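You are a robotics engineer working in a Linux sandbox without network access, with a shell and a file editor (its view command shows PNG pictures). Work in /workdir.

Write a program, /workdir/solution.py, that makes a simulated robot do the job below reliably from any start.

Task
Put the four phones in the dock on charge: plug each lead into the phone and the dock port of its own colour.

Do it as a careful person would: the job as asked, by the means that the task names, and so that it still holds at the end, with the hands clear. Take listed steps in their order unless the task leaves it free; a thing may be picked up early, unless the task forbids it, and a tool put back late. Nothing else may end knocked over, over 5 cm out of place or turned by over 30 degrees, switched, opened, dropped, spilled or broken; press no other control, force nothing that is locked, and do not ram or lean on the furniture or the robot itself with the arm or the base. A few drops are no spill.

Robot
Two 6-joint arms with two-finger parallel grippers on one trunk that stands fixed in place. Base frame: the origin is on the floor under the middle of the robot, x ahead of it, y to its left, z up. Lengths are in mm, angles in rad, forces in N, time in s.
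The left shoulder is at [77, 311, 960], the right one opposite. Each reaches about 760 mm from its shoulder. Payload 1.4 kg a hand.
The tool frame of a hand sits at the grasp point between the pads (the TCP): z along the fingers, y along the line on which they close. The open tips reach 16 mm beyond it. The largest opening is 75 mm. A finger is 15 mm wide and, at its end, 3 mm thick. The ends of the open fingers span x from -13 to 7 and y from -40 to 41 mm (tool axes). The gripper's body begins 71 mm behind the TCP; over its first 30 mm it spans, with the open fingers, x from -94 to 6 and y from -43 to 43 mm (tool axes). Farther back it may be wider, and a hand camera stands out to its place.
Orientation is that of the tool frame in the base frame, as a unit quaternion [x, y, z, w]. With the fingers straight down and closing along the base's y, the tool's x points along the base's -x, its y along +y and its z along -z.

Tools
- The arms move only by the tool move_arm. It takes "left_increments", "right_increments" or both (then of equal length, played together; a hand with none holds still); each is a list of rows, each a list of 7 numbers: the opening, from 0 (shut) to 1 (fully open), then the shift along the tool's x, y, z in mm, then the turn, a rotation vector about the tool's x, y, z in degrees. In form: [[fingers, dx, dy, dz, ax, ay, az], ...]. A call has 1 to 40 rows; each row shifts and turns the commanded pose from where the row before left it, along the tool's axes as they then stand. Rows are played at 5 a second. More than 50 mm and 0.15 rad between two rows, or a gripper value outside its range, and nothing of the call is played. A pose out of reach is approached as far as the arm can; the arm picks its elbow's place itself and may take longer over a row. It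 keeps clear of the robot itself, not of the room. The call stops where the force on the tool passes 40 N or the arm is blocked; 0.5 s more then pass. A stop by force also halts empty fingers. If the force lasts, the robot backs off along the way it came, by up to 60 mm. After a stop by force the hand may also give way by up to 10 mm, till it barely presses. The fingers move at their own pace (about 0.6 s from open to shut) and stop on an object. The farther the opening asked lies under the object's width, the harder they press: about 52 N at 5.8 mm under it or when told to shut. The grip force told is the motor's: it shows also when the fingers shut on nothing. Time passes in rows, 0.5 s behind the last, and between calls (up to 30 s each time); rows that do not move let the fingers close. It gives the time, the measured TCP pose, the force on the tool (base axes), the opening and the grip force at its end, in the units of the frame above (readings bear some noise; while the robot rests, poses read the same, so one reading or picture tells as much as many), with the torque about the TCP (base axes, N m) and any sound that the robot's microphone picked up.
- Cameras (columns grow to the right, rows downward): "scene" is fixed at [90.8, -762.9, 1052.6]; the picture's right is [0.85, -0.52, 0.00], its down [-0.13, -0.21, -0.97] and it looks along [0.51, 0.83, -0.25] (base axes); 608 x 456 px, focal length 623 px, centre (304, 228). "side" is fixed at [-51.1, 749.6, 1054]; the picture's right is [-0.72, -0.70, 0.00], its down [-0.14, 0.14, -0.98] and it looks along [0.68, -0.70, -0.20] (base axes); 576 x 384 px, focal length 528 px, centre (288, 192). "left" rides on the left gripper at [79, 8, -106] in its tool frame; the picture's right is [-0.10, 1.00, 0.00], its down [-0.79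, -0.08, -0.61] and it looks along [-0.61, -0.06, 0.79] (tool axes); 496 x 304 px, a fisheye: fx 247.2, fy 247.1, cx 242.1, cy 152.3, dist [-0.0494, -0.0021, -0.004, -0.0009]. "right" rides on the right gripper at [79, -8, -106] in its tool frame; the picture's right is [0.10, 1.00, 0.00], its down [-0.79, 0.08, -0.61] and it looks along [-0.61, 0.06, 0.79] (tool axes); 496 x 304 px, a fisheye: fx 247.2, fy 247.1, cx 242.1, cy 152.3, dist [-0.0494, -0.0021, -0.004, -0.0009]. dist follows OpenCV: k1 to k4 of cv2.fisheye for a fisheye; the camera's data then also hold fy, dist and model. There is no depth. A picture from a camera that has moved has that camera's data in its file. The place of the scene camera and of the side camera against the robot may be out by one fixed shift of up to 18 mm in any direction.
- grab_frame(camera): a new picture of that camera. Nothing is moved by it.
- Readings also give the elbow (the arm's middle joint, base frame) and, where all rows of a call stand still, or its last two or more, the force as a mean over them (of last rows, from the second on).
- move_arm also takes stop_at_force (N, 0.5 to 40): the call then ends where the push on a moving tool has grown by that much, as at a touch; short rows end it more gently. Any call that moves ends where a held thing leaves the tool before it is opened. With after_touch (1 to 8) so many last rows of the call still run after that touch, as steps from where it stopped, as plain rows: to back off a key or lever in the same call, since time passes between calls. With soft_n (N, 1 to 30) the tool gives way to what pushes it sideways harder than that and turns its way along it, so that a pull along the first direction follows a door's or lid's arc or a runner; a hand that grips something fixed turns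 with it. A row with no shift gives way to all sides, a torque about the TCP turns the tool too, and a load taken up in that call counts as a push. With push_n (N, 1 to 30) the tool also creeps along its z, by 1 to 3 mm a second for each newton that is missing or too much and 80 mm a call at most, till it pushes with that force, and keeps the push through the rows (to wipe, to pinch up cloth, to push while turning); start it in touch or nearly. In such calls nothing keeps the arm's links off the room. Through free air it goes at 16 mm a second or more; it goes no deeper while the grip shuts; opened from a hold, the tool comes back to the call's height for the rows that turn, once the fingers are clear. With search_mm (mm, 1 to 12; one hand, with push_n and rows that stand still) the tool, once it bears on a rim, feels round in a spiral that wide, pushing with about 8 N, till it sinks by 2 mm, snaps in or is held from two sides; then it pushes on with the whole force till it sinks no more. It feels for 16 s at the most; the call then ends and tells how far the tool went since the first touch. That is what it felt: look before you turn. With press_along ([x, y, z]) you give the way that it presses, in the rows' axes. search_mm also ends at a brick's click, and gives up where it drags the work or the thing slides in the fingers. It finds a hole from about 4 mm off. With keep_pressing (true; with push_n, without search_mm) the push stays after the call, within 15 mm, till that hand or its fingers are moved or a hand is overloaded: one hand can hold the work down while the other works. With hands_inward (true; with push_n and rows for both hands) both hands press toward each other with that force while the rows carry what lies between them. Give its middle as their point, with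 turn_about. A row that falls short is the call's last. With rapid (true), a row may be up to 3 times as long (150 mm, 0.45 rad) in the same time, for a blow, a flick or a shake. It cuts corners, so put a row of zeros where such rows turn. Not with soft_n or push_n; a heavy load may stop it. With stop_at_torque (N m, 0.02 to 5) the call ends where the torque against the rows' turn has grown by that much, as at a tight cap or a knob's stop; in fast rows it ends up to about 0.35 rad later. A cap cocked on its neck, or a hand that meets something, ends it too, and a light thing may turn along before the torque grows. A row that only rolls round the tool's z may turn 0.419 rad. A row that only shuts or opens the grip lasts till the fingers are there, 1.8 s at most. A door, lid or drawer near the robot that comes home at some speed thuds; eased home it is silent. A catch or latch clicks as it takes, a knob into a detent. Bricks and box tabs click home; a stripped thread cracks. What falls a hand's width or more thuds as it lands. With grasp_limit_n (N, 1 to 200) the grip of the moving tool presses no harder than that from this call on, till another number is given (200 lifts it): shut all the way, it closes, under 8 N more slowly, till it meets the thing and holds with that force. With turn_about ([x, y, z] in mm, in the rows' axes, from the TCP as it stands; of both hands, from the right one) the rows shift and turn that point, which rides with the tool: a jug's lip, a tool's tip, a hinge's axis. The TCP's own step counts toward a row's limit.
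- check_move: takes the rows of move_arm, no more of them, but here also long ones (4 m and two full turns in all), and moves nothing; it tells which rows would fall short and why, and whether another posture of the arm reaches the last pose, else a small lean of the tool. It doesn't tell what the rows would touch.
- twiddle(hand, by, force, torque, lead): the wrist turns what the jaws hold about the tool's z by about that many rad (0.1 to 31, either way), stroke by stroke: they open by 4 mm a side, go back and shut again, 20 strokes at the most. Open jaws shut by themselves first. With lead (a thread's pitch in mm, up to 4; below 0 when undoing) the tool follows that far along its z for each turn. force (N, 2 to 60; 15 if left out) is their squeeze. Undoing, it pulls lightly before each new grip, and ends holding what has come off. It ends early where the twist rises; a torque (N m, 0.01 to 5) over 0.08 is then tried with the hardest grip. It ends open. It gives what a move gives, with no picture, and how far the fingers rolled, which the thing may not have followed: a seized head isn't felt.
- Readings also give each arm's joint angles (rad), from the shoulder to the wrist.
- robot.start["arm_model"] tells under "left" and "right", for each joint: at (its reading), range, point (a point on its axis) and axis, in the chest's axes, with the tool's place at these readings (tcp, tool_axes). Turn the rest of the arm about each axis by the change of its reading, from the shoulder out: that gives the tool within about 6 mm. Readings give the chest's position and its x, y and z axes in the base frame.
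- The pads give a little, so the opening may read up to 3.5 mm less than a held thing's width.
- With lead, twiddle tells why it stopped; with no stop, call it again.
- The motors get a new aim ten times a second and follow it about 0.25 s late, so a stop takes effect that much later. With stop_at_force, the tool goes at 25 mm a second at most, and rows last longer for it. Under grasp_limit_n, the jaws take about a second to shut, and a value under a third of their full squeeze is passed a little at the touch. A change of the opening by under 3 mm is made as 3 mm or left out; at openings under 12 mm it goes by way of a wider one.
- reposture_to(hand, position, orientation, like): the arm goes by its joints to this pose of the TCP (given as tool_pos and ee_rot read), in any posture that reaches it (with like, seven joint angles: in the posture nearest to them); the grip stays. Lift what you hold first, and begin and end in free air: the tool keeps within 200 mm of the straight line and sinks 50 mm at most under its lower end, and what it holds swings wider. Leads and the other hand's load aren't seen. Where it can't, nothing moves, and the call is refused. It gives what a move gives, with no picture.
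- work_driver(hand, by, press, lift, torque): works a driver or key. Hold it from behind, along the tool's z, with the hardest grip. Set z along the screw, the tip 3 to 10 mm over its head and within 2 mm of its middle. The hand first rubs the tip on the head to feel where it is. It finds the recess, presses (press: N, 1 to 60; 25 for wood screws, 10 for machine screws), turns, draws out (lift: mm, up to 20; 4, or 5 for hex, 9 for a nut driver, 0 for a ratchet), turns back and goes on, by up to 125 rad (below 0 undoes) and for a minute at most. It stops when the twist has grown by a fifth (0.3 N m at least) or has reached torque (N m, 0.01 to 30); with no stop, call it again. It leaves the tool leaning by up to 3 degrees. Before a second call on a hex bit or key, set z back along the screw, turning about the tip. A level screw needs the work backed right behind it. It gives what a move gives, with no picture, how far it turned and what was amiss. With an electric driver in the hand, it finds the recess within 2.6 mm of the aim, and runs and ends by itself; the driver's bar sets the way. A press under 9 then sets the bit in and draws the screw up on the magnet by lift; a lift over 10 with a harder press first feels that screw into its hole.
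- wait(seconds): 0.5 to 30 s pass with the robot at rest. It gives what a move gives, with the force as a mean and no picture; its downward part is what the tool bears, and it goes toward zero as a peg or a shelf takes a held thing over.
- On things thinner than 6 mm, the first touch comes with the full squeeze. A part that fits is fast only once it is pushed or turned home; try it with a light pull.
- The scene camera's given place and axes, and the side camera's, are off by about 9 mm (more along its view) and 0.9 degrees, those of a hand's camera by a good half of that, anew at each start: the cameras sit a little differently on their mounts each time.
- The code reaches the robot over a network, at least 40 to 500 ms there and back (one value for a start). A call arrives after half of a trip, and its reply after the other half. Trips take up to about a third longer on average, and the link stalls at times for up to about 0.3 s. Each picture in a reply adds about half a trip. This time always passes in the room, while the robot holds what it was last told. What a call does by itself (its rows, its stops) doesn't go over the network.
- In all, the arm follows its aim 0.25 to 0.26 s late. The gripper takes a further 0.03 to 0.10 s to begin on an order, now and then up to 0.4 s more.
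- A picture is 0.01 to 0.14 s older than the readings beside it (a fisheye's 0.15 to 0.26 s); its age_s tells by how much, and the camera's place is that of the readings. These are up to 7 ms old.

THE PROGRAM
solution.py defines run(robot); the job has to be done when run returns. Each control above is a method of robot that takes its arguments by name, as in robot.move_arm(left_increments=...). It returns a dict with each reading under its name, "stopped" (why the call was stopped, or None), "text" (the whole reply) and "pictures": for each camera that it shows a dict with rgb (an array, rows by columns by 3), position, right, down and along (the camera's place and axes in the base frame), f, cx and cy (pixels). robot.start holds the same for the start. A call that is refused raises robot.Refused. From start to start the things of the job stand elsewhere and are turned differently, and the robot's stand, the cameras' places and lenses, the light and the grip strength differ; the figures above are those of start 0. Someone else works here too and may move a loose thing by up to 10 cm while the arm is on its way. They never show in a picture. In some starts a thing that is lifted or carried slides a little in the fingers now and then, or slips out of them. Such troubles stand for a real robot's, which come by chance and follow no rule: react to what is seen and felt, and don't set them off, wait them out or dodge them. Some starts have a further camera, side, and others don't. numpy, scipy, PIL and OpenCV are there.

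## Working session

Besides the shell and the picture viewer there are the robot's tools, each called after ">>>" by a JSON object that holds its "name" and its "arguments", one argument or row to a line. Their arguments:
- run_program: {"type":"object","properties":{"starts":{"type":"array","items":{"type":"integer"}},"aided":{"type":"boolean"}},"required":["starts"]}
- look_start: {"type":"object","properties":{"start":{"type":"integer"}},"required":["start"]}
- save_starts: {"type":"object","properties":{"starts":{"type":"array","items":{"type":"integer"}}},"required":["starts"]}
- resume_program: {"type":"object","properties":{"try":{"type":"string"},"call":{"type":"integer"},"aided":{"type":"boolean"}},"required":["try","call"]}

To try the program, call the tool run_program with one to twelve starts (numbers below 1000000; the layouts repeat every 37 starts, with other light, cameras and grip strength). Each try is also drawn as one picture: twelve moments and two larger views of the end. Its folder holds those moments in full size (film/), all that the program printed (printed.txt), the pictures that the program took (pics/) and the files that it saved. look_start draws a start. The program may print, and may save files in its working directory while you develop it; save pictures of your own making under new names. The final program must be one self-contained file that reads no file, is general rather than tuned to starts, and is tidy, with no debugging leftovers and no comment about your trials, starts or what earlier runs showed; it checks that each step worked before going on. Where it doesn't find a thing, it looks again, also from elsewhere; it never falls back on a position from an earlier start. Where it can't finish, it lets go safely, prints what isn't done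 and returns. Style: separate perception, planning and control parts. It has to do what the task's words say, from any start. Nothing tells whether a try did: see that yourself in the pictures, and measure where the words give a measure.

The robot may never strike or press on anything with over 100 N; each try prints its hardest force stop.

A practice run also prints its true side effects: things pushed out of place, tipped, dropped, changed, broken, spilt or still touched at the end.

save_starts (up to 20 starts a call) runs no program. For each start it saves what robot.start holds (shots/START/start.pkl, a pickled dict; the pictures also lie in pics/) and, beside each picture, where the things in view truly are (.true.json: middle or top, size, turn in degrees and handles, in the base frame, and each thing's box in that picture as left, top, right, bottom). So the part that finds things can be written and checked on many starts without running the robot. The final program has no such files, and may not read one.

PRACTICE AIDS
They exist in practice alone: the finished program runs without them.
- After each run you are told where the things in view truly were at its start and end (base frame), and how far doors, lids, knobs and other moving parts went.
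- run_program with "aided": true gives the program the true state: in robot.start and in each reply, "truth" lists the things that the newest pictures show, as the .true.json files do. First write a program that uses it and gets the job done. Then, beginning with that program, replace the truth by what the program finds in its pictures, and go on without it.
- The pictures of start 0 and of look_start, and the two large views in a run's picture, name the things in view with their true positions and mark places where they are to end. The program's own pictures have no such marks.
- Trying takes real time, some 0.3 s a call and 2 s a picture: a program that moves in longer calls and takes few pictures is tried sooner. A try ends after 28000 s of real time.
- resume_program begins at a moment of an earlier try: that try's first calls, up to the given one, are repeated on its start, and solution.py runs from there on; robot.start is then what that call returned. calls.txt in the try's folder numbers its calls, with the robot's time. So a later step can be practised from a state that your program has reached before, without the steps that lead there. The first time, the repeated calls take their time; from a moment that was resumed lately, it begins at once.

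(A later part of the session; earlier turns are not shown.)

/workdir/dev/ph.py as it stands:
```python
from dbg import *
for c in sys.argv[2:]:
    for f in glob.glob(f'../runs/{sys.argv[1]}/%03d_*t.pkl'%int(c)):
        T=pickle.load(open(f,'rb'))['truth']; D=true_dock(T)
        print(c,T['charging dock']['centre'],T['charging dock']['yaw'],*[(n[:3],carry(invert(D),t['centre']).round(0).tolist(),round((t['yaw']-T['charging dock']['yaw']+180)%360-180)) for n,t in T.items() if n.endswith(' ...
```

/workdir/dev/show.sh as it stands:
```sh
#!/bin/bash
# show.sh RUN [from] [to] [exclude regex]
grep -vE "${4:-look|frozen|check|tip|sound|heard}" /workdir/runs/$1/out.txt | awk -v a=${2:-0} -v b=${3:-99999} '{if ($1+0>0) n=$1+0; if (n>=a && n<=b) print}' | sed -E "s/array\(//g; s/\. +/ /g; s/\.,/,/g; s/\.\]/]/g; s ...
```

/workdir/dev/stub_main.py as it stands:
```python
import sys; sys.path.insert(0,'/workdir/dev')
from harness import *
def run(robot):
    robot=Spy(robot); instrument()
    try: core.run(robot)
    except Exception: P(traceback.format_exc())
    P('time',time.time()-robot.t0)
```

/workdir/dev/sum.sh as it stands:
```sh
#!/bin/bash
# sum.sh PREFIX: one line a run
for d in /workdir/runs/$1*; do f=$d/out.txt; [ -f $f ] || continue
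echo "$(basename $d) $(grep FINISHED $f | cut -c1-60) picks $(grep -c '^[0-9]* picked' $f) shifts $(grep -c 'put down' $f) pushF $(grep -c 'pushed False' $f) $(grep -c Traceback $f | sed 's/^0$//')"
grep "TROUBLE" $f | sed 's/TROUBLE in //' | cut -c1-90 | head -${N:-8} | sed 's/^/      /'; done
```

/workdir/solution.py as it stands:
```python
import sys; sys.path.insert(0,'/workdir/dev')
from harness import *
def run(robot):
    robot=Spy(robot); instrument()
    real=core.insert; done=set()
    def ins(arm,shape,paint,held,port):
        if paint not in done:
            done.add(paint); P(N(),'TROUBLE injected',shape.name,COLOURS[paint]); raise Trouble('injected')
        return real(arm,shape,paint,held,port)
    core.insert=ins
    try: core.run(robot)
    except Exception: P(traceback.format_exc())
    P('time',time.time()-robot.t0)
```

```bash
cd /workdir/dev; bash sum.sh 079; for r in 177 184 190 187; do echo == $r; grep -E "in hand|pushed (False|dock)|plan (shift|pull|hook)" ../runs/079_start$r/out.txt | grep -v "None$" | grep -vE "in hand .* 0\. *\] .*, (89|90|91)\)" | sed -E "s/array\(//g; s/ +/ /g" | cut -c1-130; done; python3 ph.py 079_start177 $(ls ../runs/079_start177 | grep -E "^1[2-9]._(left|right)" | cut -c1-3 | head -4)
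```

```text
079_start177 FINISHED 8 calls 996 clock 1474.1 picks 12 shifts 4 pushF 0 
      231 TROUBLE injected slim purple
      245 advance injected
      433 TROUBLE injected slim yellow
      447 advance injected
      628 TROUBLE injected wide green
      641 advance injected
      819 TROUBLE injected wide orange
      830 advance injected
079_start184 FINISHED 8 calls 994 clock 1674.7 picks 13 shifts 6 pushF 0 
      133 TROUBLE injected slim purple
      144 advance injected
      362 TROUBLE injected slim yellow
      374 advance injected
      552 TROUBLE injected wide green
      563 advance injected
      807 TROUBLE injected wide orange
      819 advance injected
079_start187 FINISHED 8 calls 1017 clock 1548.8 picks 13 shifts 7 pushF 2 
      117 TROUBLE injected slim purple
      128 advance injected
      305 TROUBLE injected slim yellow
      318 advance injected
      506 TROUBLE injected wide green
      516 advance injected
      614 examine_plug the plug has tipped in the fingers
      833 TROUBLE injected wide orange
079_start190 FINISHED 8 calls 891 clock 1485.3 picks 13 shifts 5 pushF 0 
      133 TROUBLE injected slim purple
      145 advance injected
      334 TROUBLE injected slim yellow
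      346 advance injected
      531 TROUBLE injected wide green
      542 advance injected
      708 TROUBLE injected wide orange
      720 advance injected
== 177
122 pushed dock [447.0, 51.0, 748.0]
 302 in hand [0.5 0.1 6. ] ([-31., 40., 35.]), -1, 85)
 693 in hand [-0.2 -1.5 6. ] ([ -38., -124., 22.]), 0, 84)
 878 in hand [ 0.4 -0.1 4. ] ([ -31., -206., 23.]), 1, 86)
== 184
 195 in hand [ 0.5 -0.3 8.5] ([-32., 39., 36.]), -1, 83)
 424 in hand [ 0.1 -1. 8. ] ([-34., 124., 33.]), -1, 84)
 633 in hand [ 0. -1.2 6. ] ([ -36., -123., 23.]), 1, 84)
 679 plan shift slim fussy [ 4. -312. 0. -70. -18. 0.] 22.0 [ 15. -299. 0. -55. -18. 0.]
 872 in hand [ 0.2 -0.7 5.5] ([ -37., -206., 23.]), 1, 84)
== 190
 73 plan shift slim fussy [138. 215. 2. 0. -18. -9.] 22.0 [138. 230. 2. 0. -18. -9.]
 195 in hand [ 0.2 -0.5 7. ] ([-31., 43., 35.]), -1, 83)
 397 in hand [-0.1 -0.2 0. ] ([-33., 124., 33.]), 0, 88)
 583 in hand [ 0.1 -1. 6.5] ([ -39., -122., 25.]), -1, 83)
 772 in hand [ 0.3 -0.5 5.5] ([ -40., -205., 24.]), 0, 85)
== 187
 170 in hand [-0.2 -0.4 0. ] ([-34., 42., 33.]), -1, 88)
 564 in hand [0.1 0.2 0. ] ([ -36., -123., 25.]), -1, 85)
 586 pushed False [-0.9 -1.2 0.1] ([-24., -83., 23.]), -1, 84)
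 588 in hand [0. 0.1 0. ] ([ -36., -120., 25.]), -1, 84)
 611 pushed False [-2.5 -0.3 4. ] ([-19., -82., 24.]), 0, 84)
 614 in hand [-1. -4.6 16.5] ([ -38., -124., 22.]), 0, 72)
 679 in hand [ 0.6 -0.4 9. ] ([ -38., -122., 24.]), 0, 81)
 719 plan pull slim fussy [ -7. -278. 0. -57. -18. -0.] 16.0 [ -71. -256. 0. -57. -18. -0.]
 896 in hand [ 0.3 -0.7 7. ] ([ -37., -205., 23.]), 0, 83)
125 [447.0, 51.0, 748.0] -94.0 ('ora', [60.0, -121.0, 51.0], 0) ('gre', [50.0, -41.0, 51.0], 1) ('pur', [62.0, 41.0, 51.0], -1) ('yel', [60.0, 122.0, 51.0], 0)
138 [447.0, 51.0, 748.0] -94.0 ('ora', [60.0, -121.0, 51.0], 0) ('gre', [50.0, -41.0, 51.0], 1) ('pur', [69.0, 41.0, 51.0], 0) ('yel', [69.0, 123.0, 51.0], 0)
157 [447.0, 51.0, 748.0] -94.0 ('ora', [69.0, -121.0, 51.0], 0) ('gre', [70.0, -40.0, 51.0], 0) ('pur', [69.0, 41.0, 51.0], 0) ('yel', [69.0, 123.0, 51.0], 0)
160 [447.0, 51.0, 748.0] -94.0 ('ora', [69.0, -121.0, 51.0], 0) ('gre', [70.0, -40.0, 51.0], 0) ('pur', [69.0, 41.0, 51.0], 0) ('yel', [69.0, 123.0, 51.0], 0)
```

```bash
cd /workdir && cp dev/stub_main.py solution.py; rm -f dev/hset_pics.pkl.bak; df -h /workdir | tail -1
```

```text
/dev/vda        252G   19G   63G  23% /
```

>>> {"name": "run_program", "arguments": {
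  "starts": [214,220,221,186,224,189,194,198,199,200,205,206],
  "aided": true
}}

```text
start 214: the program ran to its end; ended at 1041 s after 753 calls; force stops 0; side effects: none; picture: runs/080_start214/film.png
truly, at the start (base frame, mm): yellow lead middle [379.0, 390.0, 722.0]; wide yellow plug middle [466.0, 406.0, 724.0], turned -94.0 degrees; slim yellow plug middle [463.0, 364.0, 724.0], turned -94.0 degrees; purple lead middle [432.0, 286.0, 722.0]; wide purple plug middle [516.0, 313.0, 724.0], turned -86.0 degrees; slim purple plug middle [519.0, 271.0, 724.0], turned -86.0 degrees; green lead middle [351.0, -195.0, 722.0]; wide green plug middle [436.0, -171.0, 724.0], turned -88.0 degrees; slim green plug middle [438.0, -213.0, 724.0], turned -88.0 degrees; orange lead middle [309.0, -321.0, 722.0]; wide orange plug middle [389.0, -286.0, 724.0], turned -80.0 degrees; slim orange plug middle [397.0, -327.0, 724.0], turned -80.0 degrees; yellow phone middle [422.0, 175.0, 771.0], turned -93.0 degrees; purple phone middle [418.0, 93.0, 771.0], turned -93.0 degrees; charging dock middle [419.0, 52.0, 748.0], turned -93.0 degrees; green phone middle [414.0, 11.0, 771.0], turned -93.0 degrees
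truly, at the end (base frame, mm): yellow lead middle [295.0, 204.0, 739.0]; wide yellow plug middle [379.0, 223.0, 742.0], turned -95.0 degrees; slim yellow plug middle [376.0, 182.0, 771.0], turned -95.0 degrees; purple lead middle [288.0, 123.0, 738.0]; wide purple plug middle [372.0, 141.0, 742.0], turned -95.0 degrees; slim purple plug middle [368.0, 101.0, 771.0], turned -95.0 degrees; green lead middle [280.0, 2.0, 741.0]; wide green plug middle [357.0, -22.0, 742.0], turned -96.0 degrees; slim green plug middle [361.0, 18.0, 771.0], turned -95.0 degrees; orange lead middle [273.0, -78.0, 741.0]; wide orange plug middle [349.0, -104.0, 742.0], turned -95.0 degrees; slim orange plug middle [353.0, -63.0, 771.0], turned -95.0 degrees; curing lamp key middle [595.0, 340.0, 784.0], slid to -0.0 (shut 0.0, open 2.0); ultraviolet curing lamp middle [595.0, 380.0, 752.0], turned -90.0 degrees; yellow phone middle [457.0, 174.0, 771.0], turned -95.0 degrees; green circuit board middle [575.0, 230.0, 721.0], turned 85.0 degrees
truly, parts that move: curing lamp key slides from 0 (shut) to 2 (open) mm: -0 at the start, -0 to -0 on the way, -0 at the end

start 220: the program ran to its end; ended at 1024 s after 730 calls; force stops 0; side effects: none; picture: runs/080_start220/film.png
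truly, at the start (base frame, mm): yellow lead middle [400.0, 428.0, 722.0]; wide yellow plug middle [469.0, 483.0, 724.0], turned -65.0 degrees; slim yellow plug middle [486.0, 445.0, 724.0], turned -65.0 degrees; purple lead middle [383.0, 358.0, 722.0]; wide purple plug middle [468.0, 379.0, 724.0], turned -89.0 degrees; slim purple plug middle [469.0, 337.0, 724.0], turned -89.0 degrees; green lead middle [413.0, -140.0, 722.0]; wide green plug middle [496.0, -109.0, 724.0], turned -83.0 degrees; slim green plug middle [501.0, -150.0, 724.0], turned -83.0 degrees; orange lead middle [359.0, -198.0, 722.0]; wide orange plug middle [447.0, -196.0, 724.0], turned -103.0 degrees; slim orange plug middle [438.0, -237.0, 724.0], turned -103.0 degrees; orange phone middle [450.0, -16.0, 771.0], turned -93.0 degrees; green phone middle [455.0, 65.0, 771.0], turned -93.0 degrees; charging dock middle [460.0, 106.0, 748.0], turned -93.0 degrees; purple phone middle [459.0, 147.0, 771.0], turned -93.0 degrees
truly, at the end (base frame, mm): yellow lead middle [302.0, 253.0, 737.0]; wide yellow plug middle [384.0, 275.0, 742.0], turned -93.0 degrees; slim yellow plug middle [382.0, 234.0, 771.0], turned -93.0 degrees; purple lead middle [298.0, 177.0, 734.0]; wide purple plug middle [380.0, 193.0, 742.0], turned -93.0 degrees; slim purple plug middle [378.0, 152.0, 771.0], turned -93.0 degrees; green lead middle [294.0, 42.0, 738.0]; wide green plug middle [369.0, 30.0, 742.0], turned -95.0 degrees; slim green plug middle [373.0, 70.0, 771.0], turned -93.0 degrees; orange lead middle [290.0, -29.0, 738.0]; wide orange plug middle [366.0, -53.0, 742.0], turned -93.0 degrees; slim orange plug middle [369.0, -13.0, 771.0], turned -93.0 degrees; yellow phone middle [464.0, 229.0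, 771.0], turned -93.0 degrees; curing lamp key middle [645.0, 390.0, 784.0], slid to -0.0 (shut 0.0, open 2.0); ultraviolet curing lamp middle [645.0, 430.0, 752.0], turned -90.0 degrees; purple phone middle [460.0, 148.0, 771.0], turned -93.0 degrees
truly, parts that move: curing lamp key slides from 0 (shut) to 2 (open) mm: -0 at the start, -0 to -0 on the way, -0 at the end
Setback: the plug is not between the fingers.

start 221: the program ran to its end; ended at 1367 s after 840 calls; force stops 0; side effects: none; picture: runs/080_start221/film.png
truly, at the start (base frame, mm): yellow lead middle [399.0, 353.0, 722.0]; wide yellow plug middle [464.0, 413.0, 724.0], turned -61.0 degrees; slim yellow plug middle [484.0, 376.0, 724.0], turned -61.0 degrees; purple lead middle [478.0, 300.0, 722.0]; wide purple plug middle [560.0, 332.0, 724.0], turned -83.0 degrees; slim purple plug middle [566.0, 290.0, 724.0], turned -83.0 degrees; green lead middle [534.0, -156.0, 722.0]; wide green plug middle [622.0, -150.0, 724.0], turned -99.0 degrees; slim green plug middle [616.0, -191.0, 724.0], turned -99.0 degrees; orange lead middle [469.0, -165.0, 723.0]; wide orange plug middle [556.0, -152.0, 725.0], turned -95.0 degrees; slim orange plug middle [552.0, -194.0, 724.0], turned -95.0 degrees; ultraviolet curing lamp plug middle [640.0, 608.0, 805.0], turned 0.0 degrees; ultraviolet curing lamp cord middle [636.0, 534.0, 732.0]; ultraviolet curing lamp middle [645.0, 380.0, 752.0], turned -90.0 degrees; yellow phone middle [467.0, 198.0, 771.0], turned -89.0 degrees
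truly, at the end (base frame, mm): yellow lead middle [305.0, 212.0, 734.0]; wide yellow plug middle [385.0, 239.0, 742.0], turned -89.0 degrees; slim yellow plug middle [386.0, 198.0, 771.0], turned -89.0 degrees; purple lead middle [307.0, 130.0, 731.0]; wide purple plug middle [386.0, 157.0, 742.0], turned -89.0 degrees; slim purple plug middle [387.0, 116.0, 771.0], turned -89.0 degrees; green lead middle [312.0, -5.0, 741.0]; wide green plug middle [388.0, -8.0, 742.0], turned -90.0 degrees; slim green plug middle [388.0, 32.0, 771.0], turned -89.0 degrees; orange lead middle [312.0, -74.0, 740.0]; wide orange plug middle [390.0, -90.0, 742.0], turned -89.0 degrees; slim orange plug middle [389.0, -49.0, 771.0], turned -89.0 degrees; yellow phone middle [468.0, 199.0, 771.0], turned -89.0 degrees; curing lamp key middle [645.0, 340.0, 784.0], slid to -0.0 (shut 0.0, open 2.0); ultraviolet curing lamp middle [645.0, 380.0, 752.0], turned -90.0 degrees; microfibre cloth middle [646.0, -277.0, 723.0], its own corners [[715.0, -344.0, 723.0], [711.0, -214.0, 725.0], [581.0, -213.0, 723.0], [585.0, -342.0, 723.0]], 100% lying open
truly, parts that move: curing lamp key slides from 0 (shut) to 2 (open) mm: -0 at the start, -0 to -0 on the way, -0 at the end; new phone battery pull tab turns from -9 (shut) to 180 (open) degrees: -9 at the start, -9 to -9 on the way, -9 at the end

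start 186: the program ran to its end; ended at 1228 s after 834 calls; force stops 0; side effects: none; picture: runs/080_start186/film.png
truly, at the start (base frame, mm): yellow lead middle [418.0, 467.0, 722.0]; wide yellow plug middle [506.0, 459.0, 724.0], turned -109.0 degrees; slim yellow plug middle [493.0, 419.0, 724.0], turned -109.0 degrees; purple lead middle [523.0, 345.0, 722.0]; wide purple plug middle [611.0, 342.0, 724.0], turned -106.0 degrees; slim purple plug middle [600.0, 302.0, 724.0], turned -106.0 degrees; green lead middle [495.0, -142.0, 722.0]; wide green plug middle [582.0, -158.0, 724.0], turned -114.0 degrees; slim green plug middle [565.0, -196.0, 724.0], turned -114.0 degrees; orange lead middle [439.0, -253.0, 722.0]; wide orange plug middle [520.0, -287.0, 724.0], turned -127.0 degrees; slim orange plug middle [495.0, -321.0, 724.0], turned -127.0 degrees
truly, at the end (base frame, mm): yellow lead middle [372.0, 220.0, 735.0]; wide yellow plug middle [452.0, 250.0, 742.0], turned -88.0 degrees; slim yellow plug middle [454.0, 208.0, 771.0], turned -88.0 degrees; purple lead middle [376.0, 138.0, 735.0]; wide purple plug middle [455.0, 168.0, 742.0], turned -88.0 degrees; slim purple plug middle [457.0, 127.0, 771.0], turned -88.0 degrees; green lead middle [383.0, 18.0, 741.0]; wide green plug middle [462.0, 4.0, 742.0], turned -88.0 degrees; slim green plug middle [460.0, 45.0, 771.0], turned -87.0 degrees; orange lead middle [386.0, -62.0, 742.0]; wide orange plug middle [465.0, -78.0, 742.0], turned -88.0 degrees; slim orange plug middle [464.0, -36.0, 771.0], turned -88.0 degrees; yellow phone middle [536.0, 212.0, 771.0], turned -88.0 degrees; curing lamp key middle [695.0, 340.0, 784.0], slid to -0.0 (shut 0.0, open 2.0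); ultraviolet curing lamp middle [695.0, 380.0, 752.0], turned -90.0 degrees; microfibre cloth middle [696.0, -277.0, 723.0], its own corners [[765.0, -344.0, 723.0], [761.0, -214.0, 725.0], [631.0, -212.0, 723.0], [635.0, -342.0, 723.0]], 100% lying open
truly, parts that move: curing lamp key slides from 0 (shut) to 2 (open) mm: -0 at the start, -0 to -0 on the way, -0 at the end

start 224: the program ran to its end; ended at 1135 s after 687 calls; force stops 0; side effects: none; picture: runs/080_start224/film.png
truly, at the start (base frame, mm): yellow lead middle [398.0, 293.0, 722.0]; wide yellow plug middle [489.0, 299.0, 725.0], turned -99.0 degrees; slim yellow plug middle [476.0, 253.0, 724.0], turned -103.0 degrees; purple lead middle [513.0, 277.0, 722.0]; wide purple plug middle [598.0, 259.0, 724.0], turned -115.0 degrees; slim purple plug middle [582.0, 221.0, 724.0], turned -116.0 degrees; green lead middle [400.0, -300.0, 722.0]; wide green plug middle [486.0, -284.0, 724.0], turned -93.0 degrees; slim green plug middle [484.0, -326.0, 724.0], turned -93.0 degrees; orange lead middle [514.0, -338.0, 722.0]; wide orange plug middle [595.0, -315.0, 724.0], turned -127.0 degrees; slim orange plug middle [570.0, -348.0, 724.0], turned -127.0 degrees; yellow phone middle [501.0, 93.0, 771.0], turned -84.0 degrees; purple phone middle [509.0, 11.0, 771.0], turned -84.0 degrees; charging dock middle [516.0, -29.0, 748.0], turned -84.0 degrees; green phone middle [517.0, -71.0, 771.0], turned -84.0 degrees
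truly, at the end (base frame, mm): yellow lead middle [338.0, 91.0, 737.0]; wide yellow plug middle [416.0, 126.0, 742.0], turned -84.0 degrees; slim yellow plug middle [420.0, 85.0, 771.0], turned -84.0 degrees; purple lead middle [346.0, 12.0, 734.0]; wide purple plug middle [424.0, 44.0, 742.0], turned -84.0 degrees; slim purple plug middle [427.0, 4.0, 771.0], turned -84.0 degrees; green lead middle [363.0, -120.0, 741.0]; wide green plug middle [440.0, -119.0, 742.0], turned -85.0 degrees; slim green plug middle [436.0, -80.0, 771.0], turned -84.0 degrees; orange lead middle [372.0, -201.0, 738.0]; wide orange plug middle [448.0, -201.0, 742.0], turned -85.0 degrees; slim orange plug middle [444.0, -161.0, 770.0], turned -84.0 degrees; orange phone middle [526.0, -153.0, 771.0], turned -84.0 degrees; microfibre cloth middle [696.0, -377.0, 723.0], its own corners [[765.0, -444.0, 723.0], [761.0, -314.0, 725.0], [631.0, -313.0, 723.0], [635.0, -442.0, 723.0]], 100% lying open; yellow phone middle [502.0, 93.0, 771.0], turned -84.0 degrees; green phone middle [518.0, -71.0, 771.0], turned -84.0 degrees
truly, parts that move: curing lamp key slides from 0 (shut) to 2 (open) mm: -0 at the start, -0 to -0 on the way, -0 at the end

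start 189: the program ran to its end; ended at 1011 s after 615 calls; force stops 0; side effects: none; picture: runs/080_start189/film.png
truly, at the start (base frame, mm): yellow lead middle [379.0, 282.0, 722.0]; wide yellow plug middle [443.0, 342.0, 724.0], turned -60.0 degrees; slim yellow plug middle [464.0, 306.0, 724.0], turned -60.0 degrees; purple lead middle [459.0, 269.0, 725.0]; wide purple plug middle [543.0, 298.0, 724.0], turned -87.0 degrees; slim purple plug middle [545.0, 256.0, 724.0], turned -87.0 degrees; green lead middle [395.0, -234.0, 722.0]; wide green plug middle [479.0, -210.0, 724.0], turned -87.0 degrees; slim green plug middle [481.0, -252.0, 724.0], turned -87.0 degrees; orange lead middle [334.0, -331.0, 722.0]; wide orange plug middle [414.0, -293.0, 724.0], turned -79.0 degrees; slim orange plug middle [422.0, -334.0, 724.0], turned -79.0 degrees; orange phone middle [437.0, -104.0, 771.0], turned -99.0 degrees; green phone middle [450.0, -23.0, 771.0], turned -99.0 degrees; charging dock middle [459.0, 17.0, 748.0], turned -99.0 degrees; purple phone middle [462.0, 58.0, 771.0], turned -99.0 degrees
truly, at the end (base frame, mm): yellow lead middle [323.0, 180.0, 736.0]; wide yellow plug middle [407.0, 193.0, 742.0], turned -100.0 degrees; slim yellow plug middle [401.0, 152.0, 771.0], turned -100.0 degrees; purple lead middle [310.0, 101.0, 737.0]; wide purple plug middle [393.0, 112.0, 742.0], turned -100.0 degrees; slim purple plug middle [387.0, 73.0, 771.0], turned -100.0 degrees; green lead middle [293.0, -18.0, 737.0]; wide green plug middle [365.0, -50.0, 742.0], turned -100.0 degrees; slim green plug middle [372.0, -10.0, 771.0], turned -100.0 degrees; orange lead middle [278.0, -97.0, 737.0]; wide orange plug middle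 [352.0, -131.0, 742.0], turned -100.0 degrees; slim orange plug middle [356.0, -90.0, 771.0], turned -100.0 degrees; curing lamp key middle [645.0, 290.0, 784.0], slid to -0.0 (shut 0.0, open 2.0); ultraviolet curing lamp middle [645.0, 330.0, 752.0], turned -90.0 degrees; yellow phone middle [482.0, 138.0, 771.0], turned -100.0 degrees; green circuit board middle [625.0, 180.0, 721.0], turned 85.0 degrees
truly, parts that move: curing lamp key slides from 0 (shut) to 2 (open) mm: -0 at the start, -0 to -0 on the way, -0 at the end

start 194: the program ran to its end; ended at 936 s after 656 calls; force stops 0; side effects: none; picture: runs/080_start194/film.png
truly, at the start (base frame, mm): yellow lead middle [468.0, 382.0, 722.0]; wide yellow plug middle [544.0, 425.0, 724.0], turned -74.0 degrees; slim yellow plug middle [556.0, 384.0, 724.0], turned -74.0 degrees; purple lead middle [388.0, 310.0, 722.0]; wide purple plug middle [476.0, 307.0, 724.0], turned -106.0 degrees; slim purple plug middle [465.0, 266.0, 724.0], turned -106.0 degrees; green lead middle [461.0, -181.0, 722.0]; wide green plug middle [547.0, -167.0, 724.0], turned -94.0 degrees; slim green plug middle [545.0, -208.0, 724.0], turned -94.0 degrees; orange lead middle [360.0, -283.0, 722.0]; wide orange plug middle [441.0, -247.0, 724.0], turned -80.0 degrees; slim orange plug middle [448.0, -288.0, 724.0], turned -80.0 degrees; yellow phone middle [514.0, 168.0, 771.0], turned -90.0 degrees; purple phone middle [513.0, 86.0, 771.0], turned -90.0 degrees; green phone middle [512.0, 4.0, 771.0], turned -90.0 degrees; charging dock middle [516.0, 45.0, 748.0], turned -90.0 degrees
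truly, at the end (base frame, mm): yellow lead middle [350.0, 185.0, 739.0]; wide yellow plug middle [432.0, 210.0, 742.0], turned -90.0 degrees; slim yellow plug middle [432.0, 169.0, 771.0], turned -90.0 degrees; purple lead middle [350.0, 103.0, 739.0]; wide purple plug middle [431.0, 128.0, 742.0], turned -90.0 degrees; slim purple plug middle [431.0, 87.0, 771.0], turned -90.0 degrees; green lead middle [354.0, -31.0, 743.0]; wide green plug middle [430.0, -36.0, 742.0], turned -91.0 degrees; slim green plug middle [431.0, 4.0, 771.0], turned -90.0 degrees; orange lead middle [351.0, -103.0, 742.0]; wide orange plug middle [429.0, -118.0, 742.0], turned -91.0 degrees; slim orange plug middle [430.0, -77.0, 771.0], turned -90.0 degrees; curing lamp key middle [645.0, 340.0, 784.0], slid to -0.0 (shut 0.0, open 2.0); yellow phone middle [514.0, 168.0, 771.0], turned -90.0 degrees; ultraviolet curing lamp middle [645.0, 380.0, 752.0], turned -90.0 degrees; microfibre cloth middle [646.0, -277.0, 723.0], its own corners [[715.0, -344.0, 723.0], [711.0, -214.0, 725.0], [581.0, -213.0, 723.0], [585.0, -342.0, 723.0]], 100% lying open
truly, parts that move: curing lamp key slides from 0 (shut) to 2 (open) mm: -0 at the start, -0 to -0 on the way, -0 at the end

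start 198: the program ran to its end; ended at 880 s after 629 calls; force stops 0; side effects: none; picture: runs/080_start198/film.png
truly, at the start (base frame, mm): yellow lead middle [453.0, 425.0, 722.0]; wide yellow plug middle [510.0, 492.0, 724.0], turned -54.0 degrees; slim yellow plug middle [535.0, 458.0, 724.0], turned -54.0 degrees; purple lead middle [411.0, 358.0, 722.0]; wide purple plug middle [497.0, 377.0, 724.0], turned -90.0 degrees; slim purple plug middle [496.0, 335.0, 724.0], turned -92.0 degrees; green lead middle [343.0, -140.0, 722.0]; wide green plug middle [429.0, -122.0, 724.0], turned -92.0 degrees; slim green plug middle [428.0, -164.0, 724.0], turned -92.0 degrees; orange lead middle [546.0, -125.0, 722.0]; wide orange plug middle [624.0, -84.0, 724.0], turned -76.0 degrees; slim orange plug middle [634.0, -125.0, 724.0], turned -76.0 degrees; yellow phone middle [499.0, 234.0, 771.0], turned -94.0 degrees; purple phone middle [494.0, 152.0, 771.0], turned -94.0 degrees; green phone middle [488.0, 70.0, 771.0], turned -94.0 degrees; charging dock middle [494.0, 111.0, 748.0], turned -94.0 degrees
truly, at the end (base frame, mm): yellow lead middle [337.0, 260.0, 738.0]; wide yellow plug middle [421.0, 280.0, 742.0], turned -94.0 degrees; slim yellow plug middle [418.0, 239.0, 771.0], turned -94.0 degrees; purple lead middle [332.0, 183.0, 737.0]; wide purple plug middle [415.0, 199.0, 742.0], turned -94.0 degrees; slim purple plug middle [413.0, 158.0, 771.0], turned -94.0 degrees; green lead middle [328.0, 57.0, 741.0]; wide green plug middle [404.0, 35.0, 742.0], turned -94.0 degrees; slim green plug middle [407.0, 76.0, 771.0], turned -94.0 degrees; orange lead middle [323.0, -29.0, 737.0]; wide orange plug middle [399.0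, -47.0, 742.0], turned -94.0 degrees; slim orange plug middle [401.0, -8.0, 769.0], turned -93.0 degrees; curing lamp key middle [645.0, 390.0, 784.0], slid to -0.0 (shut 0.0, open 2.0); ultraviolet curing lamp middle [645.0, 430.0, 752.0], turned -90.0 degrees; yellow phone middle [500.0, 234.0, 771.0], turned -94.0 degrees; green circuit board middle [625.0, 280.0, 721.0], turned 85.0 degrees
truly, parts that move: curing lamp key slides from 0 (shut) to 2 (open) mm: -0 at the start, -0 to -0 on the way, -0 at the end

start 199: the program ran to its end; ended at 1365 s after 937 calls; force stops 0; side effects: none; picture: runs/080_start199/film.png
truly, at the start (base frame, mm): yellow lead middle [356.0, 498.0, 722.0]; wide yellow plug middle [419.0, 560.0, 724.0], turned -59.0 degrees; slim yellow plug middle [440.0, 524.0, 724.0], turned -59.0 degrees; purple lead middle [415.0, 446.0, 722.0]; wide purple plug middle [499.0, 472.0, 724.0], turned -86.0 degrees; slim purple plug middle [502.0, 431.0, 724.0], turned -86.0 degrees; green lead middle [463.0, -69.0, 722.0]; wide green plug middle [545.0, -31.0, 724.0], turned -86.0 degrees; slim green plug middle [548.0, -73.0, 724.0], turned -86.0 degrees; orange lead middle [350.0, -202.0, 722.0]; wide orange plug middle [418.0, -146.0, 724.0], turned -64.0 degrees; slim orange plug middle [437.0, -183.0, 724.0], turned -64.0 degrees; yellow phone middle [427.0, 268.0, 771.0], turned -91.0 degrees; purple phone middle [425.0, 186.0, 771.0], turned -91.0 degrees; charging dock middle [427.0, 145.0, 748.0], turned -91.0 degrees; curing lamp key middle [595.0, 440.0, 784.0], slid to -0.0 (shut 0.0, open 2.0)
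truly, at the end (base frame, mm): yellow lead middle [275.0, 305.0, 738.0]; wide yellow plug middle [354.0, 337.0, 742.0], turned -86.0 degrees; slim yellow plug middle [357.0, 295.0, 771.0], turned -86.0 degrees; purple lead middle [280.0, 232.0, 736.0]; wide purple plug middle [360.0, 255.0, 742.0], turned -86.0 degrees; slim purple plug middle [363.0, 214.0, 771.0], turned -86.0 degrees; green lead middle [291.0, 105.0, 741.0]; wide green plug middle [370.0, 93.0, 742.0], turned -89.0 degrees; slim green plug middle [368.0, 133.0, 771.0], turned -86.0 degrees; orange lead middle [297.0, 20.0, 742.0]; wide orange plug middle [376.0, 10.0, 742.0], turned -86.0 degrees; slim orange plug middle [374.0, 50.0, 771.0], turned -86.0 degrees; yellow phone middle [439.0, 301.0, 771.0], turned -86.0 degrees; curing lamp key middle [595.0, 440.0, 784.0], slid to -0.0 (shut 0.0, open 2.0); ultraviolet curing lamp middle [595.0, 480.0, 752.0], turned -90.0 degrees; microfibre cloth middle [596.0, -177.0, 723.0], its own corners [[665.0, -244.0, 723.0], [661.0, -114.0, 725.0], [531.0, -113.0, 723.0], [535.0, -242.0, 723.0]], 100% lying open
truly, parts that move: curing lamp key slides from 0 (shut) to 2 (open) mm: -0 at the start, -0 to -0 on the way, -0 at the end
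Setback: the right arm was held up.
Setback: the plug is not between the fingers.

start 200: the program ran to its end; ended at 1225 s after 909 calls; force stops 0; side effects: none; picture: runs/080_start200/film.png
truly, at the start (base frame, mm): yellow lead middle [374.0, 391.0, 722.0]; wide yellow plug middle [443.0, 445.0, 724.0], turned -66.0 degrees; slim yellow plug middle [461.0, 407.0, 724.0], turned -66.0 degrees; purple lead middle [339.0, 300.0, 722.0]; wide purple plug middle [419.0, 336.0, 724.0], turned -80.0 degrees; slim purple plug middle [427.0, 295.0, 724.0], turned -80.0 degrees; green lead middle [479.0, -146.0, 722.0]; wide green plug middle [567.0, -138.0, 724.0], turned -99.0 degrees; slim green plug middle [561.0, -180.0, 724.0], turned -99.0 degrees; orange lead middle [358.0, -246.0, 722.0]; wide orange plug middle [443.0, -269.0, 724.0], turned -119.0 degrees; slim orange plug middle [422.0, -306.0, 724.0], turned -119.0 degrees; yellow phone middle [414.0, 170.0, 771.0], turned -90.0 degrees; purple phone middle [414.0, 88.0, 771.0], turned -90.0 degrees; orange phone middle [414.0, -75.0, 772.0], turned -90.0 degrees; charging dock middle [417.0, 47.0, 749.0], turned -90.0 degrees
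truly, at the end (base frame, mm): yellow lead middle [269.0, 180.0, 735.0]; wide yellow plug middle [345.0, 217.0, 742.0], turned -82.0 degrees; slim yellow plug middle [351.0, 177.0, 771.0], turned -82.0 degrees; purple lead middle [280.0, 100.0, 736.0]; wide purple plug middle [356.0, 136.0, 742.0], turned -82.0 degrees; slim purple plug middle [362.0, 97.0, 771.0], turned -82.0 degrees; green lead middle [300.0, -25.0, 742.0]; wide green plug middle [379.0, -25.0, 742.0], turned -87.0 degrees; slim green plug middle [374.0, 13.0, 771.0], turned -82.0 degrees; orange lead middle [311.0, -100.0, 742.0]; wide orange plug middle [392.0, -108.0, 742.0], turned -82.0 degrees; slim orange plug middle [386.0, -67.0, 771.0], turned -82.0 degrees; yellow phone middle [432.0, 188.0, 771.0], turned -82.0 degrees; orange phone middle [467.0, -55.0, 771.0], turned -82.0 degrees; microfibre cloth middle [596.0, -277.0, 723.0], its own corners [[665.0, -344.0, 723.0], [661.0, -214.0, 725.0], [531.0, -213.0, 723.0], [535.0, -342.0, 723.0]], 100% lying open; curing lamp key middle [595.0, 340.0, 784.0], slid to -0.0 (shut 0.0, open 2.0)
truly, parts that move: curing lamp key slides from 0 (shut) to 2 (open) mm: -0 at the start, -0 to -0 on the way, -0 at the end; new phone battery pull tab turns from -9 (shut) to 180 (open) degrees: -9 at the start, -9 to -9 on the way, -9 at the end

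start 205: the program ran to its end; ended at 909 s after 623 calls; force stops 0; side effects: none; picture: runs/080_start205/film.png
truly, at the start (base frame, mm): yellow lead middle [476.0, 276.0, 722.0]; wide yellow plug middle [533.0, 343.0, 724.0], turned -54.0 degrees; slim yellow plug middle [558.0, 309.0, 724.0], turned -54.0 degrees; purple lead middle [564.0, 304.0, 723.0]; wide purple plug middle [652.0, 321.0, 724.0], turned -101.0 degrees; slim purple plug middle [644.0, 280.0, 724.0], turned -101.0 degrees; green lead middle [421.0, -237.0, 722.0]; wide green plug middle [505.0, -211.0, 724.0], turned -86.0 degrees; slim green plug middle [508.0, -253.0, 724.0], turned -86.0 degrees; orange lead middle [674.0, -230.0, 722.0]; wide orange plug middle [755.0, -194.0, 724.0], turned -80.0 degrees; slim orange plug middle [762.0, -235.0, 724.0], turned -80.0 degrees; orange phone middle [570.0, -117.0, 771.0], turned -89.0 degrees; green phone middle [569.0, -35.0, 771.0], turned -89.0 degrees; charging dock middle [571.0, 6.0, 748.0], turned -89.0 degrees; purple phone middle [567.0, 47.0, 771.0], turned -89.0 degrees
truly, at the end (base frame, mm): yellow lead middle [403.0, 141.0, 734.0]; wide yellow plug middle [482.0, 169.0, 742.0], turned -89.0 degrees; slim yellow plug middle [483.0, 129.0, 771.0], turned -89.0 degrees; purple lead middle [405.0, 55.0, 735.0]; wide purple plug middle [484.0, 87.0, 742.0], turned -89.0 degrees; slim purple plug middle [484.0, 47.0, 771.0], turned -89.0 degrees; green lead middle [410.0, -59.0, 739.0]; wide green plug middle [488.0, -78.0, 742.0], turned -89.0 degrees; slim green plug middle [487.0, -37.0, 771.0], turned -89.0 degrees; orange lead middle [413.0, -151.0, 739.0]; wide orange plug middle [489.0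, -160.0, 742.0], turned -89.0 degrees; slim orange plug middle [489.0, -119.0, 771.0], turned -89.0 degrees; orange phone middle [571.0, -117.0, 771.0], turned -89.0 degrees; yellow phone middle [565.0, 130.0, 771.0], turned -89.0 degrees; curing lamp key middle [745.0, 290.0, 784.0], slid to -0.0 (shut 0.0, open 2.0); ultraviolet curing lamp middle [745.0, 330.0, 752.0], turned -90.0 degrees
truly, parts that move: curing lamp key slides from 0 (shut) to 2 (open) mm: -0 at the start, -0 to -0 on the way, -0 at the end; new phone battery pull tab turns from -9 (shut) to 180 (open) degrees: -9 at the start, -9 to -9 on the way, -9 at the end

start 206: the program ran to its end; ended at 847 s after 608 calls; force stops 0; side effects: none; picture: runs/080_start206/film.png
truly, at the start (base frame, mm): yellow lead middle [329.0, 435.0, 722.0]; wide yellow plug middle [413.0, 408.0, 724.0], turned -122.0 degrees; slim yellow plug middle [391.0, 372.0, 724.0], turned -122.0 degrees; purple lead middle [445.0, 299.0, 722.0]; wide purple plug middle [527.0, 329.0, 724.0], turned -84.0 degrees; slim purple plug middle [532.0, 287.0, 724.0], turned -84.0 degrees; green lead middle [548.0, -156.0, 722.0]; wide green plug middle [632.0, -131.0, 724.0], turned -87.0 degrees; slim green plug middle [634.0, -173.0, 724.0], turned -87.0 degrees; orange lead middle [395.0, -297.0, 722.0]; wide orange plug middle [483.0, -290.0, 724.0], turned -99.0 degrees; slim orange plug middle [476.0, -331.0, 724.0], turned -99.0 degrees; orange phone middle [481.0, -66.0, 772.0], turned -95.0 degrees; green phone middle [489.0, 16.0, 772.0], turned -95.0 degrees; purple phone middle [496.0, 97.0, 771.0], turned -95.0 degrees; yellow phone middle [504.0, 179.0, 771.0], turned -95.0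 degrees
truly, at the end (base frame, mm): yellow lead middle [342.0, 208.0, 739.0]; wide yellow plug middle [426.0, 228.0, 742.0], turned -95.0 degrees; slim yellow plug middle [422.0, 186.0, 771.0], turned -95.0 degrees; purple lead middle [336.0, 128.0, 737.0]; wide purple plug middle [419.0, 146.0, 742.0], turned -95.0 degrees; slim purple plug middle [415.0, 106.0, 771.0], turned -95.0 degrees; green lead middle [327.0, -6.0, 744.0]; wide green plug middle [405.0, -18.0, 742.0], turned -95.0 degrees; slim green plug middle [409.0, 23.0, 771.0], turned 85.0 degrees; orange lead middle [321.0, -75.0, 741.0]; wide orange plug middle [398.0, -99.0, 742.0], turned -95.0 degrees; slim orange plug middle [401.0, -58.0, 771.0], turned -95.0 degrees; curing lamp key middle [645.0, 340.0, 784.0], slid to -0.0 (shut 0.0, open 2.0); ultraviolet curing lamp middle [645.0, 380.0, 752.0], turned -90.0 degrees; yellow phone middle [504.0, 180.0, 771.0], turned -95.0 degrees; green circuit board middle [625.0, 230.0, 721.0], turned 85.0 degrees
truly, parts that move: curing lamp key slides from 0 (shut) to 2 (open) mm: -0 at the start, -0 to -0 on the way, -0 at the end
Setback: the dock's corner is out of reach.
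Setback: the dock's corner is out of reach.
Setback: the dock's corner is out of reach.
```

```bash
cd /workdir/dev; bash sum.sh 080; echo; bash show.sh 080_start206 40 75 "frozen|check|sound|heard|look"; bash show.sh 080_start206 330 480 "frozen|check|sound|heard|look|tip"; echo; bash show.sh 080_start198 520 700 "frozen|check|sound|heard|look|plugs" | tail -32
```

```text
080_start186 FINISHED 8 calls 834 clock 1227.9 picks 9 shifts 1 pushF 2 
080_start189 FINISHED 8 calls 615 clock 1010.7 picks 8 shifts 0 pushF 0 
080_start194 FINISHED 8 calls 656 clock 935.5 picks 9 shifts 2 pushF 0 
080_start198 FINISHED 8 calls 629 clock 879.5 picks 8 shifts 1 pushF 0 
080_start199 FINISHED 8 calls 937 clock 1365.1 picks 9 shifts 1 pushF 0 
      89 lift_dock the right arm was held up
      450 pick_up the plug is not between the fingers
080_start200 FINISHED 8 calls 909 clock 1225.0 picks 9 shifts 1 pushF 0 
080_start205 FINISHED 8 calls 623 clock 909.4 picks 8 shifts 1 pushF 0 
080_start206 FINISHED 8 calls 608 clock 847.1 picks 8 shifts 0 pushF 0 
      56 lift_dock the dock's corner is out of reach
      63 lift_dock the dock's corner is out of reach
      68 lift_dock the dock's corner is out of reach
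080_start214 FINISHED 8 calls 753 clock 1040.5 picks 8 shifts 0 pushF 0 
080_start220 FINISHED 8 calls 730 clock 1023.9 picks 10 shifts 3 pushF 0 
      151 pick_up the plug is not between the fingers
080_start221 FINISHED 8 calls 840 clock 1366.4 picks 8 shifts 2 pushF 4 
080_start224 FINISHED 8 calls 687 clock 1135.2 picks 8 shifts 2 pushF 0 

40 located right [422.9 61.9 715.9 -5.9 0 0.5 0.4 -0.2 0.3 -0.4] [-0.8 1.5 5 ]
 45 plugs yellow []
 48 plugs purple [(wide, [93, 277, 4, 10], 0.9, 290), (slim, [102, 235, 4, 8], 0.72, 299)]
48 under dock [-27 3.6]
 53 plugs orange [(slim, [102, -392, 4, -12], 0.73, 317), (wide, [105, -349, 4, -8], 0.76, 306)]
 56 plugs green [(slim, [246, -214, 4, 11], 0.79, 393), (wide, [239, -172, 5, 8], 0.88, 398)]
56 under dock [2.9 141 ]
56 TROUBLE in lift_dock the docks corner is out of reach
-- recover
63 TROUBLE in lift_dock the docks corner is out of reach
-- recover
68 TROUBLE in lift_dock the docks corner is out of reach
-- recover
341 seated wide yellow -0.4 (1.0, 1.0) {wide: ([-13, 164, 22], 0, 90), slim: ([-13, 123, 51], 0, 90)}
== connect 2 t 368
 346 plugs green [(wide, [239, -172, 5, 9], 0.95, 401), (slim, [247, -213, 4, 11], 0.85, 397)]
 347 grip [218 -175 0 9 -30 -0] 30.0
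 349 plugs green [(slim, [243, -213, 4, 6], 0.51, 170), (wide, [239, -171, 2, 9], 0.81, 171)]
 355 touch [214.8 -175.3 -1.2 8.5 -30.1 -0.3] aim [215.1 -175 ] [-2.3 -1.7 4.4]
357 picked wide w 14.8 [1.7 -1 0.1] (1.0, 1.0)
 359 carry [[238, -171, 130], [-5, -261, 318], [-5, -261, 294], [-17, -202, 260], [-29, -138, 205], [-39, -89, 130], [-23, -123, 72], [-23, -123, 22]]
369 hold [65.9 83.8 48.1 -0.1 -9.3 0.2] [0.9 -1.5 26.4]
 370 in hand [-0 -0 0] ([-39, -124, 22], 0, 91)
 383 lined up [-2.9 0.3 -0.3 0.1 -0.2 0.2] (87, 0.93) [0.8 0.9 -1.7] ([-25, -82, 21], 0, 90)
 399 pushed True [-3.1 -2.7 4 ] ([-13, -83, 22], 0, 90)
411 seated wide green -0.3 (1.0, 1.0) {wide: ([-13, -83, 22], 0, 90), slim: ([11, -291, 4], 117, 90)}
 414 plugs green [(slim, [17, -305, 4, -63], 0.97, 333)]
 415 grip [9 -288 0 -63 -30 -0] 27.0
 417 plugs green [(slim, [19, -303, 3, -63], 0.7, 167)]
 425 touch [10 -284.6 0.3 -62.7 -30.5 -0.5] aim [9.5 -284.1] [-1.2 0 4.1]
427 picked slim w 11.8 [0.3 -1.2 0.5] (1.0, 1.0)
 429 carry [[17, -302, 72], [17, -302, 72], [-51, -250, 72], [-51, -41, 72], [-21, -41, 72], [-21, -41, 33]]
437 hold [66.3 164.4 48 -0.1 -9.5 0.4] [-0.1 0.6 26.8]
 438 in hand [-0.1 -0.3 0 ] ([-36, -43, 33], -180, 90)
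 444 lined up [-1.8 0.4 0.4 0.1 0.1 0.1] (161, 0.93) [-2.4 -1.8 1.2] ([-22, -41, 51], -180, 90)
 454 pushed True [-3.9 -2.2 4.9] ([-13, -42, 51], -180, 91)
466 seated slim green -1.1 (0.94, 0.94) {wide: ([-13, -83, 22], 0, 90), slim: ([-13, -42, 51], -180, 90)}
== connect 3 t 511
 469 plugs orange [(slim, [100, -394, 4, -11], 0.72, 318), (wide, [104, -350, 4, -8], 0.73, 308)]
 470 grip [82 -347 0 -8 -30 0] 30.0
 472 plugs orange [(slim, [98, -390, 2, -4], 0.6, 173), (wide, [102, -348, 2, -5], 0.78, 169)]

527 seated wide orange -1.4 (1.0, 1.0) {wide: ([-14, -164, 22], 0, 90), slim: ([-18, -351, 4], -47, 90)}
 531 grip [-21 -343 0 -48 -30 0] 27.0
 540 touch [-22.5 -346.4 -0.3 -46.1 -30.8 -0.7] aim [-22.1 -345.4] [-0.8 1 9.4]
542 picked slim w 11.8 [1.4 -1.3 0.8] (0.97, 1.0)
 544 carry [[-10, -362, 72], [-21, -123, 72], [-21, -123, 33]]
552 hold [68.9 83.3 51.3 0.2 -9.5 0.4] [0.7 -1.3 22.1]
 553 in hand [0.3 0.8 0 ] ([-34, -125, 34], -1, 90)
 567 lined up [-1.5 0.3 0.7 0.3 -0.1 0.1] (115, 0.93) [-2.9 -2.2 6.7] ([-21, -123, 51], 0, 90)
 569 tip~ [-0.9 -0.4 -0.1] F [-4.6 -1.9 8.5]
 571 tip~ [-0.3 -0.6 -1.1] F [-6.6 -1.1 9.5]
 573 tip [1 -0 -2.3 0 0.1 -0.2] F [-9.4 1.3 7.9] ([-19, -124, 49], 0, 96)
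 575 tip [2.4 -0.4 -2.5 -0.2 -0.1 -0.5] F [-12.4 3.4 6.9] ([-18, -124, 49], 0, 97)
 577 tip [2.8 -0.6 -4.2 -0.2 0.1 -0.5] F [-14.1 4.2 8.5] ([-17, -123, 48], 0, 100)
 579 tip [2.9 -0.6 -4.5 -0.1 0.3 -0.3] F [-19.8 2.2 8.8] ([-17, -123, 47], 0, 101)
 581 tip [2.9 -0.7 -4.4 -0.2 0.5 -0.4] F [-21.7 1.2 6 ] ([-17, -123, 48], 0, 101)
 583 tip [3 -0.7 -4.4 -0 0.3 -0.2] F [-19.8 6.7 5.1] ([-17, -124, 47], 0, 101)
 585 tip [3.6 -0.9 -4.4 -0.4 0.3 -0 ] F [-26.8 3 5 ] ([-16, -124, 48], 0, 101)
 587 pushed True [-0.6 1.8 6.2] ([-13, -124, 48], 0, 101)
599 seated slim orange -0.9 (0.95, 0.95) {wide: ([-13, -164, 22], 0, 90), slim: ([-13, -125, 49], 1, 96)}
604 seated slim yellow -0.5 (0.95, 0.95) {wide: ([-14, 163, 22], 0, 91), slim: ([-14, 122, 51], 0, 91)}
607 seated wide yellow 0.4 (1.0, 1.0) {wide: ([-14, 163, 22], 0, 91), slim: ([-14, 122, 51], 0, 91)}
610 seated slim purple -0.0 (1.0, 1.0) {wide: ([-14, 82, 22], 0, 91), slim: ([-13, 41, 51], 0, 91)}
613 seated wide purple -0.0 (1.0, 1.0) {wide: ([-14, 82, 22], 0, 91), slim: ([-13, 41, 51], 0, 91)}
618 seated slim green 0.4 (0.72, 0.78) {wide: ([-13, -82, 22], 0, 90), slim: ([-13, -41, 51], 0, 91)}
621 seated wide green 0.2 (0.74, 0.74) {wide: ([-13, -82, 22], 0, 90), slim: ([-13, -41, 51], 0, 91)}
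624 seated slim orange -0.5 (1.0, 1.0) {wide: ([-13, -164, 22], 0, 90), slim: ([-13, -125, 49], 1, 96)}
627 seated wide orange -1.3 (1.0, 1.0) {wide: ([-13, -164, 22], 0, 90), slim: ([-13, -125, 49], 1, 96)}
FINISHED 8 calls 629 clock 879.5
time 688.5375165939331
```

```bash
cd /workdir/dev; for d in ../runs/080_start*; do echo "$(basename $d) snaps $(grep -ci 'snap' $d/out.txt) pops $(grep -ciw 'pop' $d/out.txt) other: $(grep -iE 'sound|heard' $d/out.txt | grep -vi snap | cut -c1-100 | sort | uniq -c | head -3)"; done; grep -E "sound|heard" ../runs/080_start198/out.txt | tail -4; bash show.sh 080_start199 50 135 "frozen|check|sound|heard|look"; bash show.sh 080_start199 425 470 "frozen|check|sound|heard"; bash show.sh 080_start220 125 165 "frozen|check|sound|heard"
```

```text
080_start186 snaps 8 pops 0 other: 
080_start189 snaps 8 pops 0 other: 
080_start194 snaps 8 pops 0 other: 
080_start198 snaps 8 pops 0 other: 
080_start199 snaps 8 pops 0 other: 
080_start200 snaps 8 pops 0 other: 
080_start205 snaps 8 pops 0 other: 
080_start206 snaps 8 pops 0 other: 
080_start214 snaps 8 pops 0 other: 
080_start220 snaps 8 pops 0 other: 
080_start221 snaps 8 pops 0 other: 
080_start224 snaps 8 pops 0 other: 
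       398 heard: snap
       452 heard: snap
       514 heard: snap
       586 heard: snap
 53 plugs orange [(slim, [105, -326, 4, 18], 0.67, 301), (wide, [85, -286, 4, 24], 0.78, 290)]
 56 plugs green [(wide, [210, -171, 5, 6], 0.77, 378), (slim, [215, -213, 4, 9], 0.76, 371)]
56 under dock [7.4 140.1]
 !! 88 None ["right hand out of reach, approached as far as the arm can: row 4 (row 4: the arm cant take that pose from this posture; short by 4.0 mm and 0.035 rad)"]
89 TROUBLE in lift_dock the right arm was held up
-- recover
120 located left [359.8 174.8 712.5 4.9 0 1.1 0.3 -0.1 0.4 -1.1] [0.5 1.1 -6.2]
430 seated slim purple -0.3 (1.0, 1.0) {wide: ([-8, 285, 16], 77, 54), slim: ([-13, 41, 51], 0, 90)}
 433 plugs purple []
 436 plugs purple [(wide, [-4, 299, 4, 72], 0.53, 290)]
 436 plan grip wide fussy None
 437 plan shift wide fussy None
 440 plan pull wide fussy None
 441 grip [-11 278 0 72 -30 0] 30.0
 look 443 left [-13 276 28 72 -30 0] [0 0 0 0 0 0] None
 443 plugs purple []
 449 touch [-12.3 276.4 1.9 71.7 -30.6 0.3] aim [-11.7 275.2] [1.1 -2.6 8.5]
 look 450 left [-12 276 2 72 -31 0] [0 0 0 0 0 0] None
450 TROUBLE in pick_up the plug is not between the fingers
-- recover
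 462 plugs purple [(wide, [-7, 270, 4, 63], 0.95, 321)]
 463 grip [-17 250 0 63 -30 0] 30.0
 465 plugs purple [(wide, [-6, 269, 3, 62], 0.88, 182)]
135 seated slim purple -0.1 (1.0, 1.0) {wide: ([-8, 281, 10], 66, 77), slim: ([-13, 42, 51], 0, 90)}
 138 plugs purple [(wide, [-2, 298, 4, 63], 0.76, 323)]
 138 plan grip wide fussy None
 142 plan shift wide fussy [-8 287 0 63 -18 0] 25.0 [-9 378 -0 55 -18 -0]
 look 144 left [-7 286 30 63 -18 -0] [0 0 0 0 0 0] None
 144 plugs purple [(wide, [-2, 298, 4, 66], 0.49, 161)]
 150 touch [-7.1 284.2 1 66 -18.4 -0.1] aim [-8 284.4] [1.1 1.7 6.9]
 look 151 left [-7 284 1 66 -18 -0] [0 0 0 0 0 0] None
151 TROUBLE in pick_up the plug is not between the fingers
-- recover
 163 plugs purple [(wide, [-5, 280, 5, 66], 0.93, 312)]
 163 plan grip wide fussy None
```

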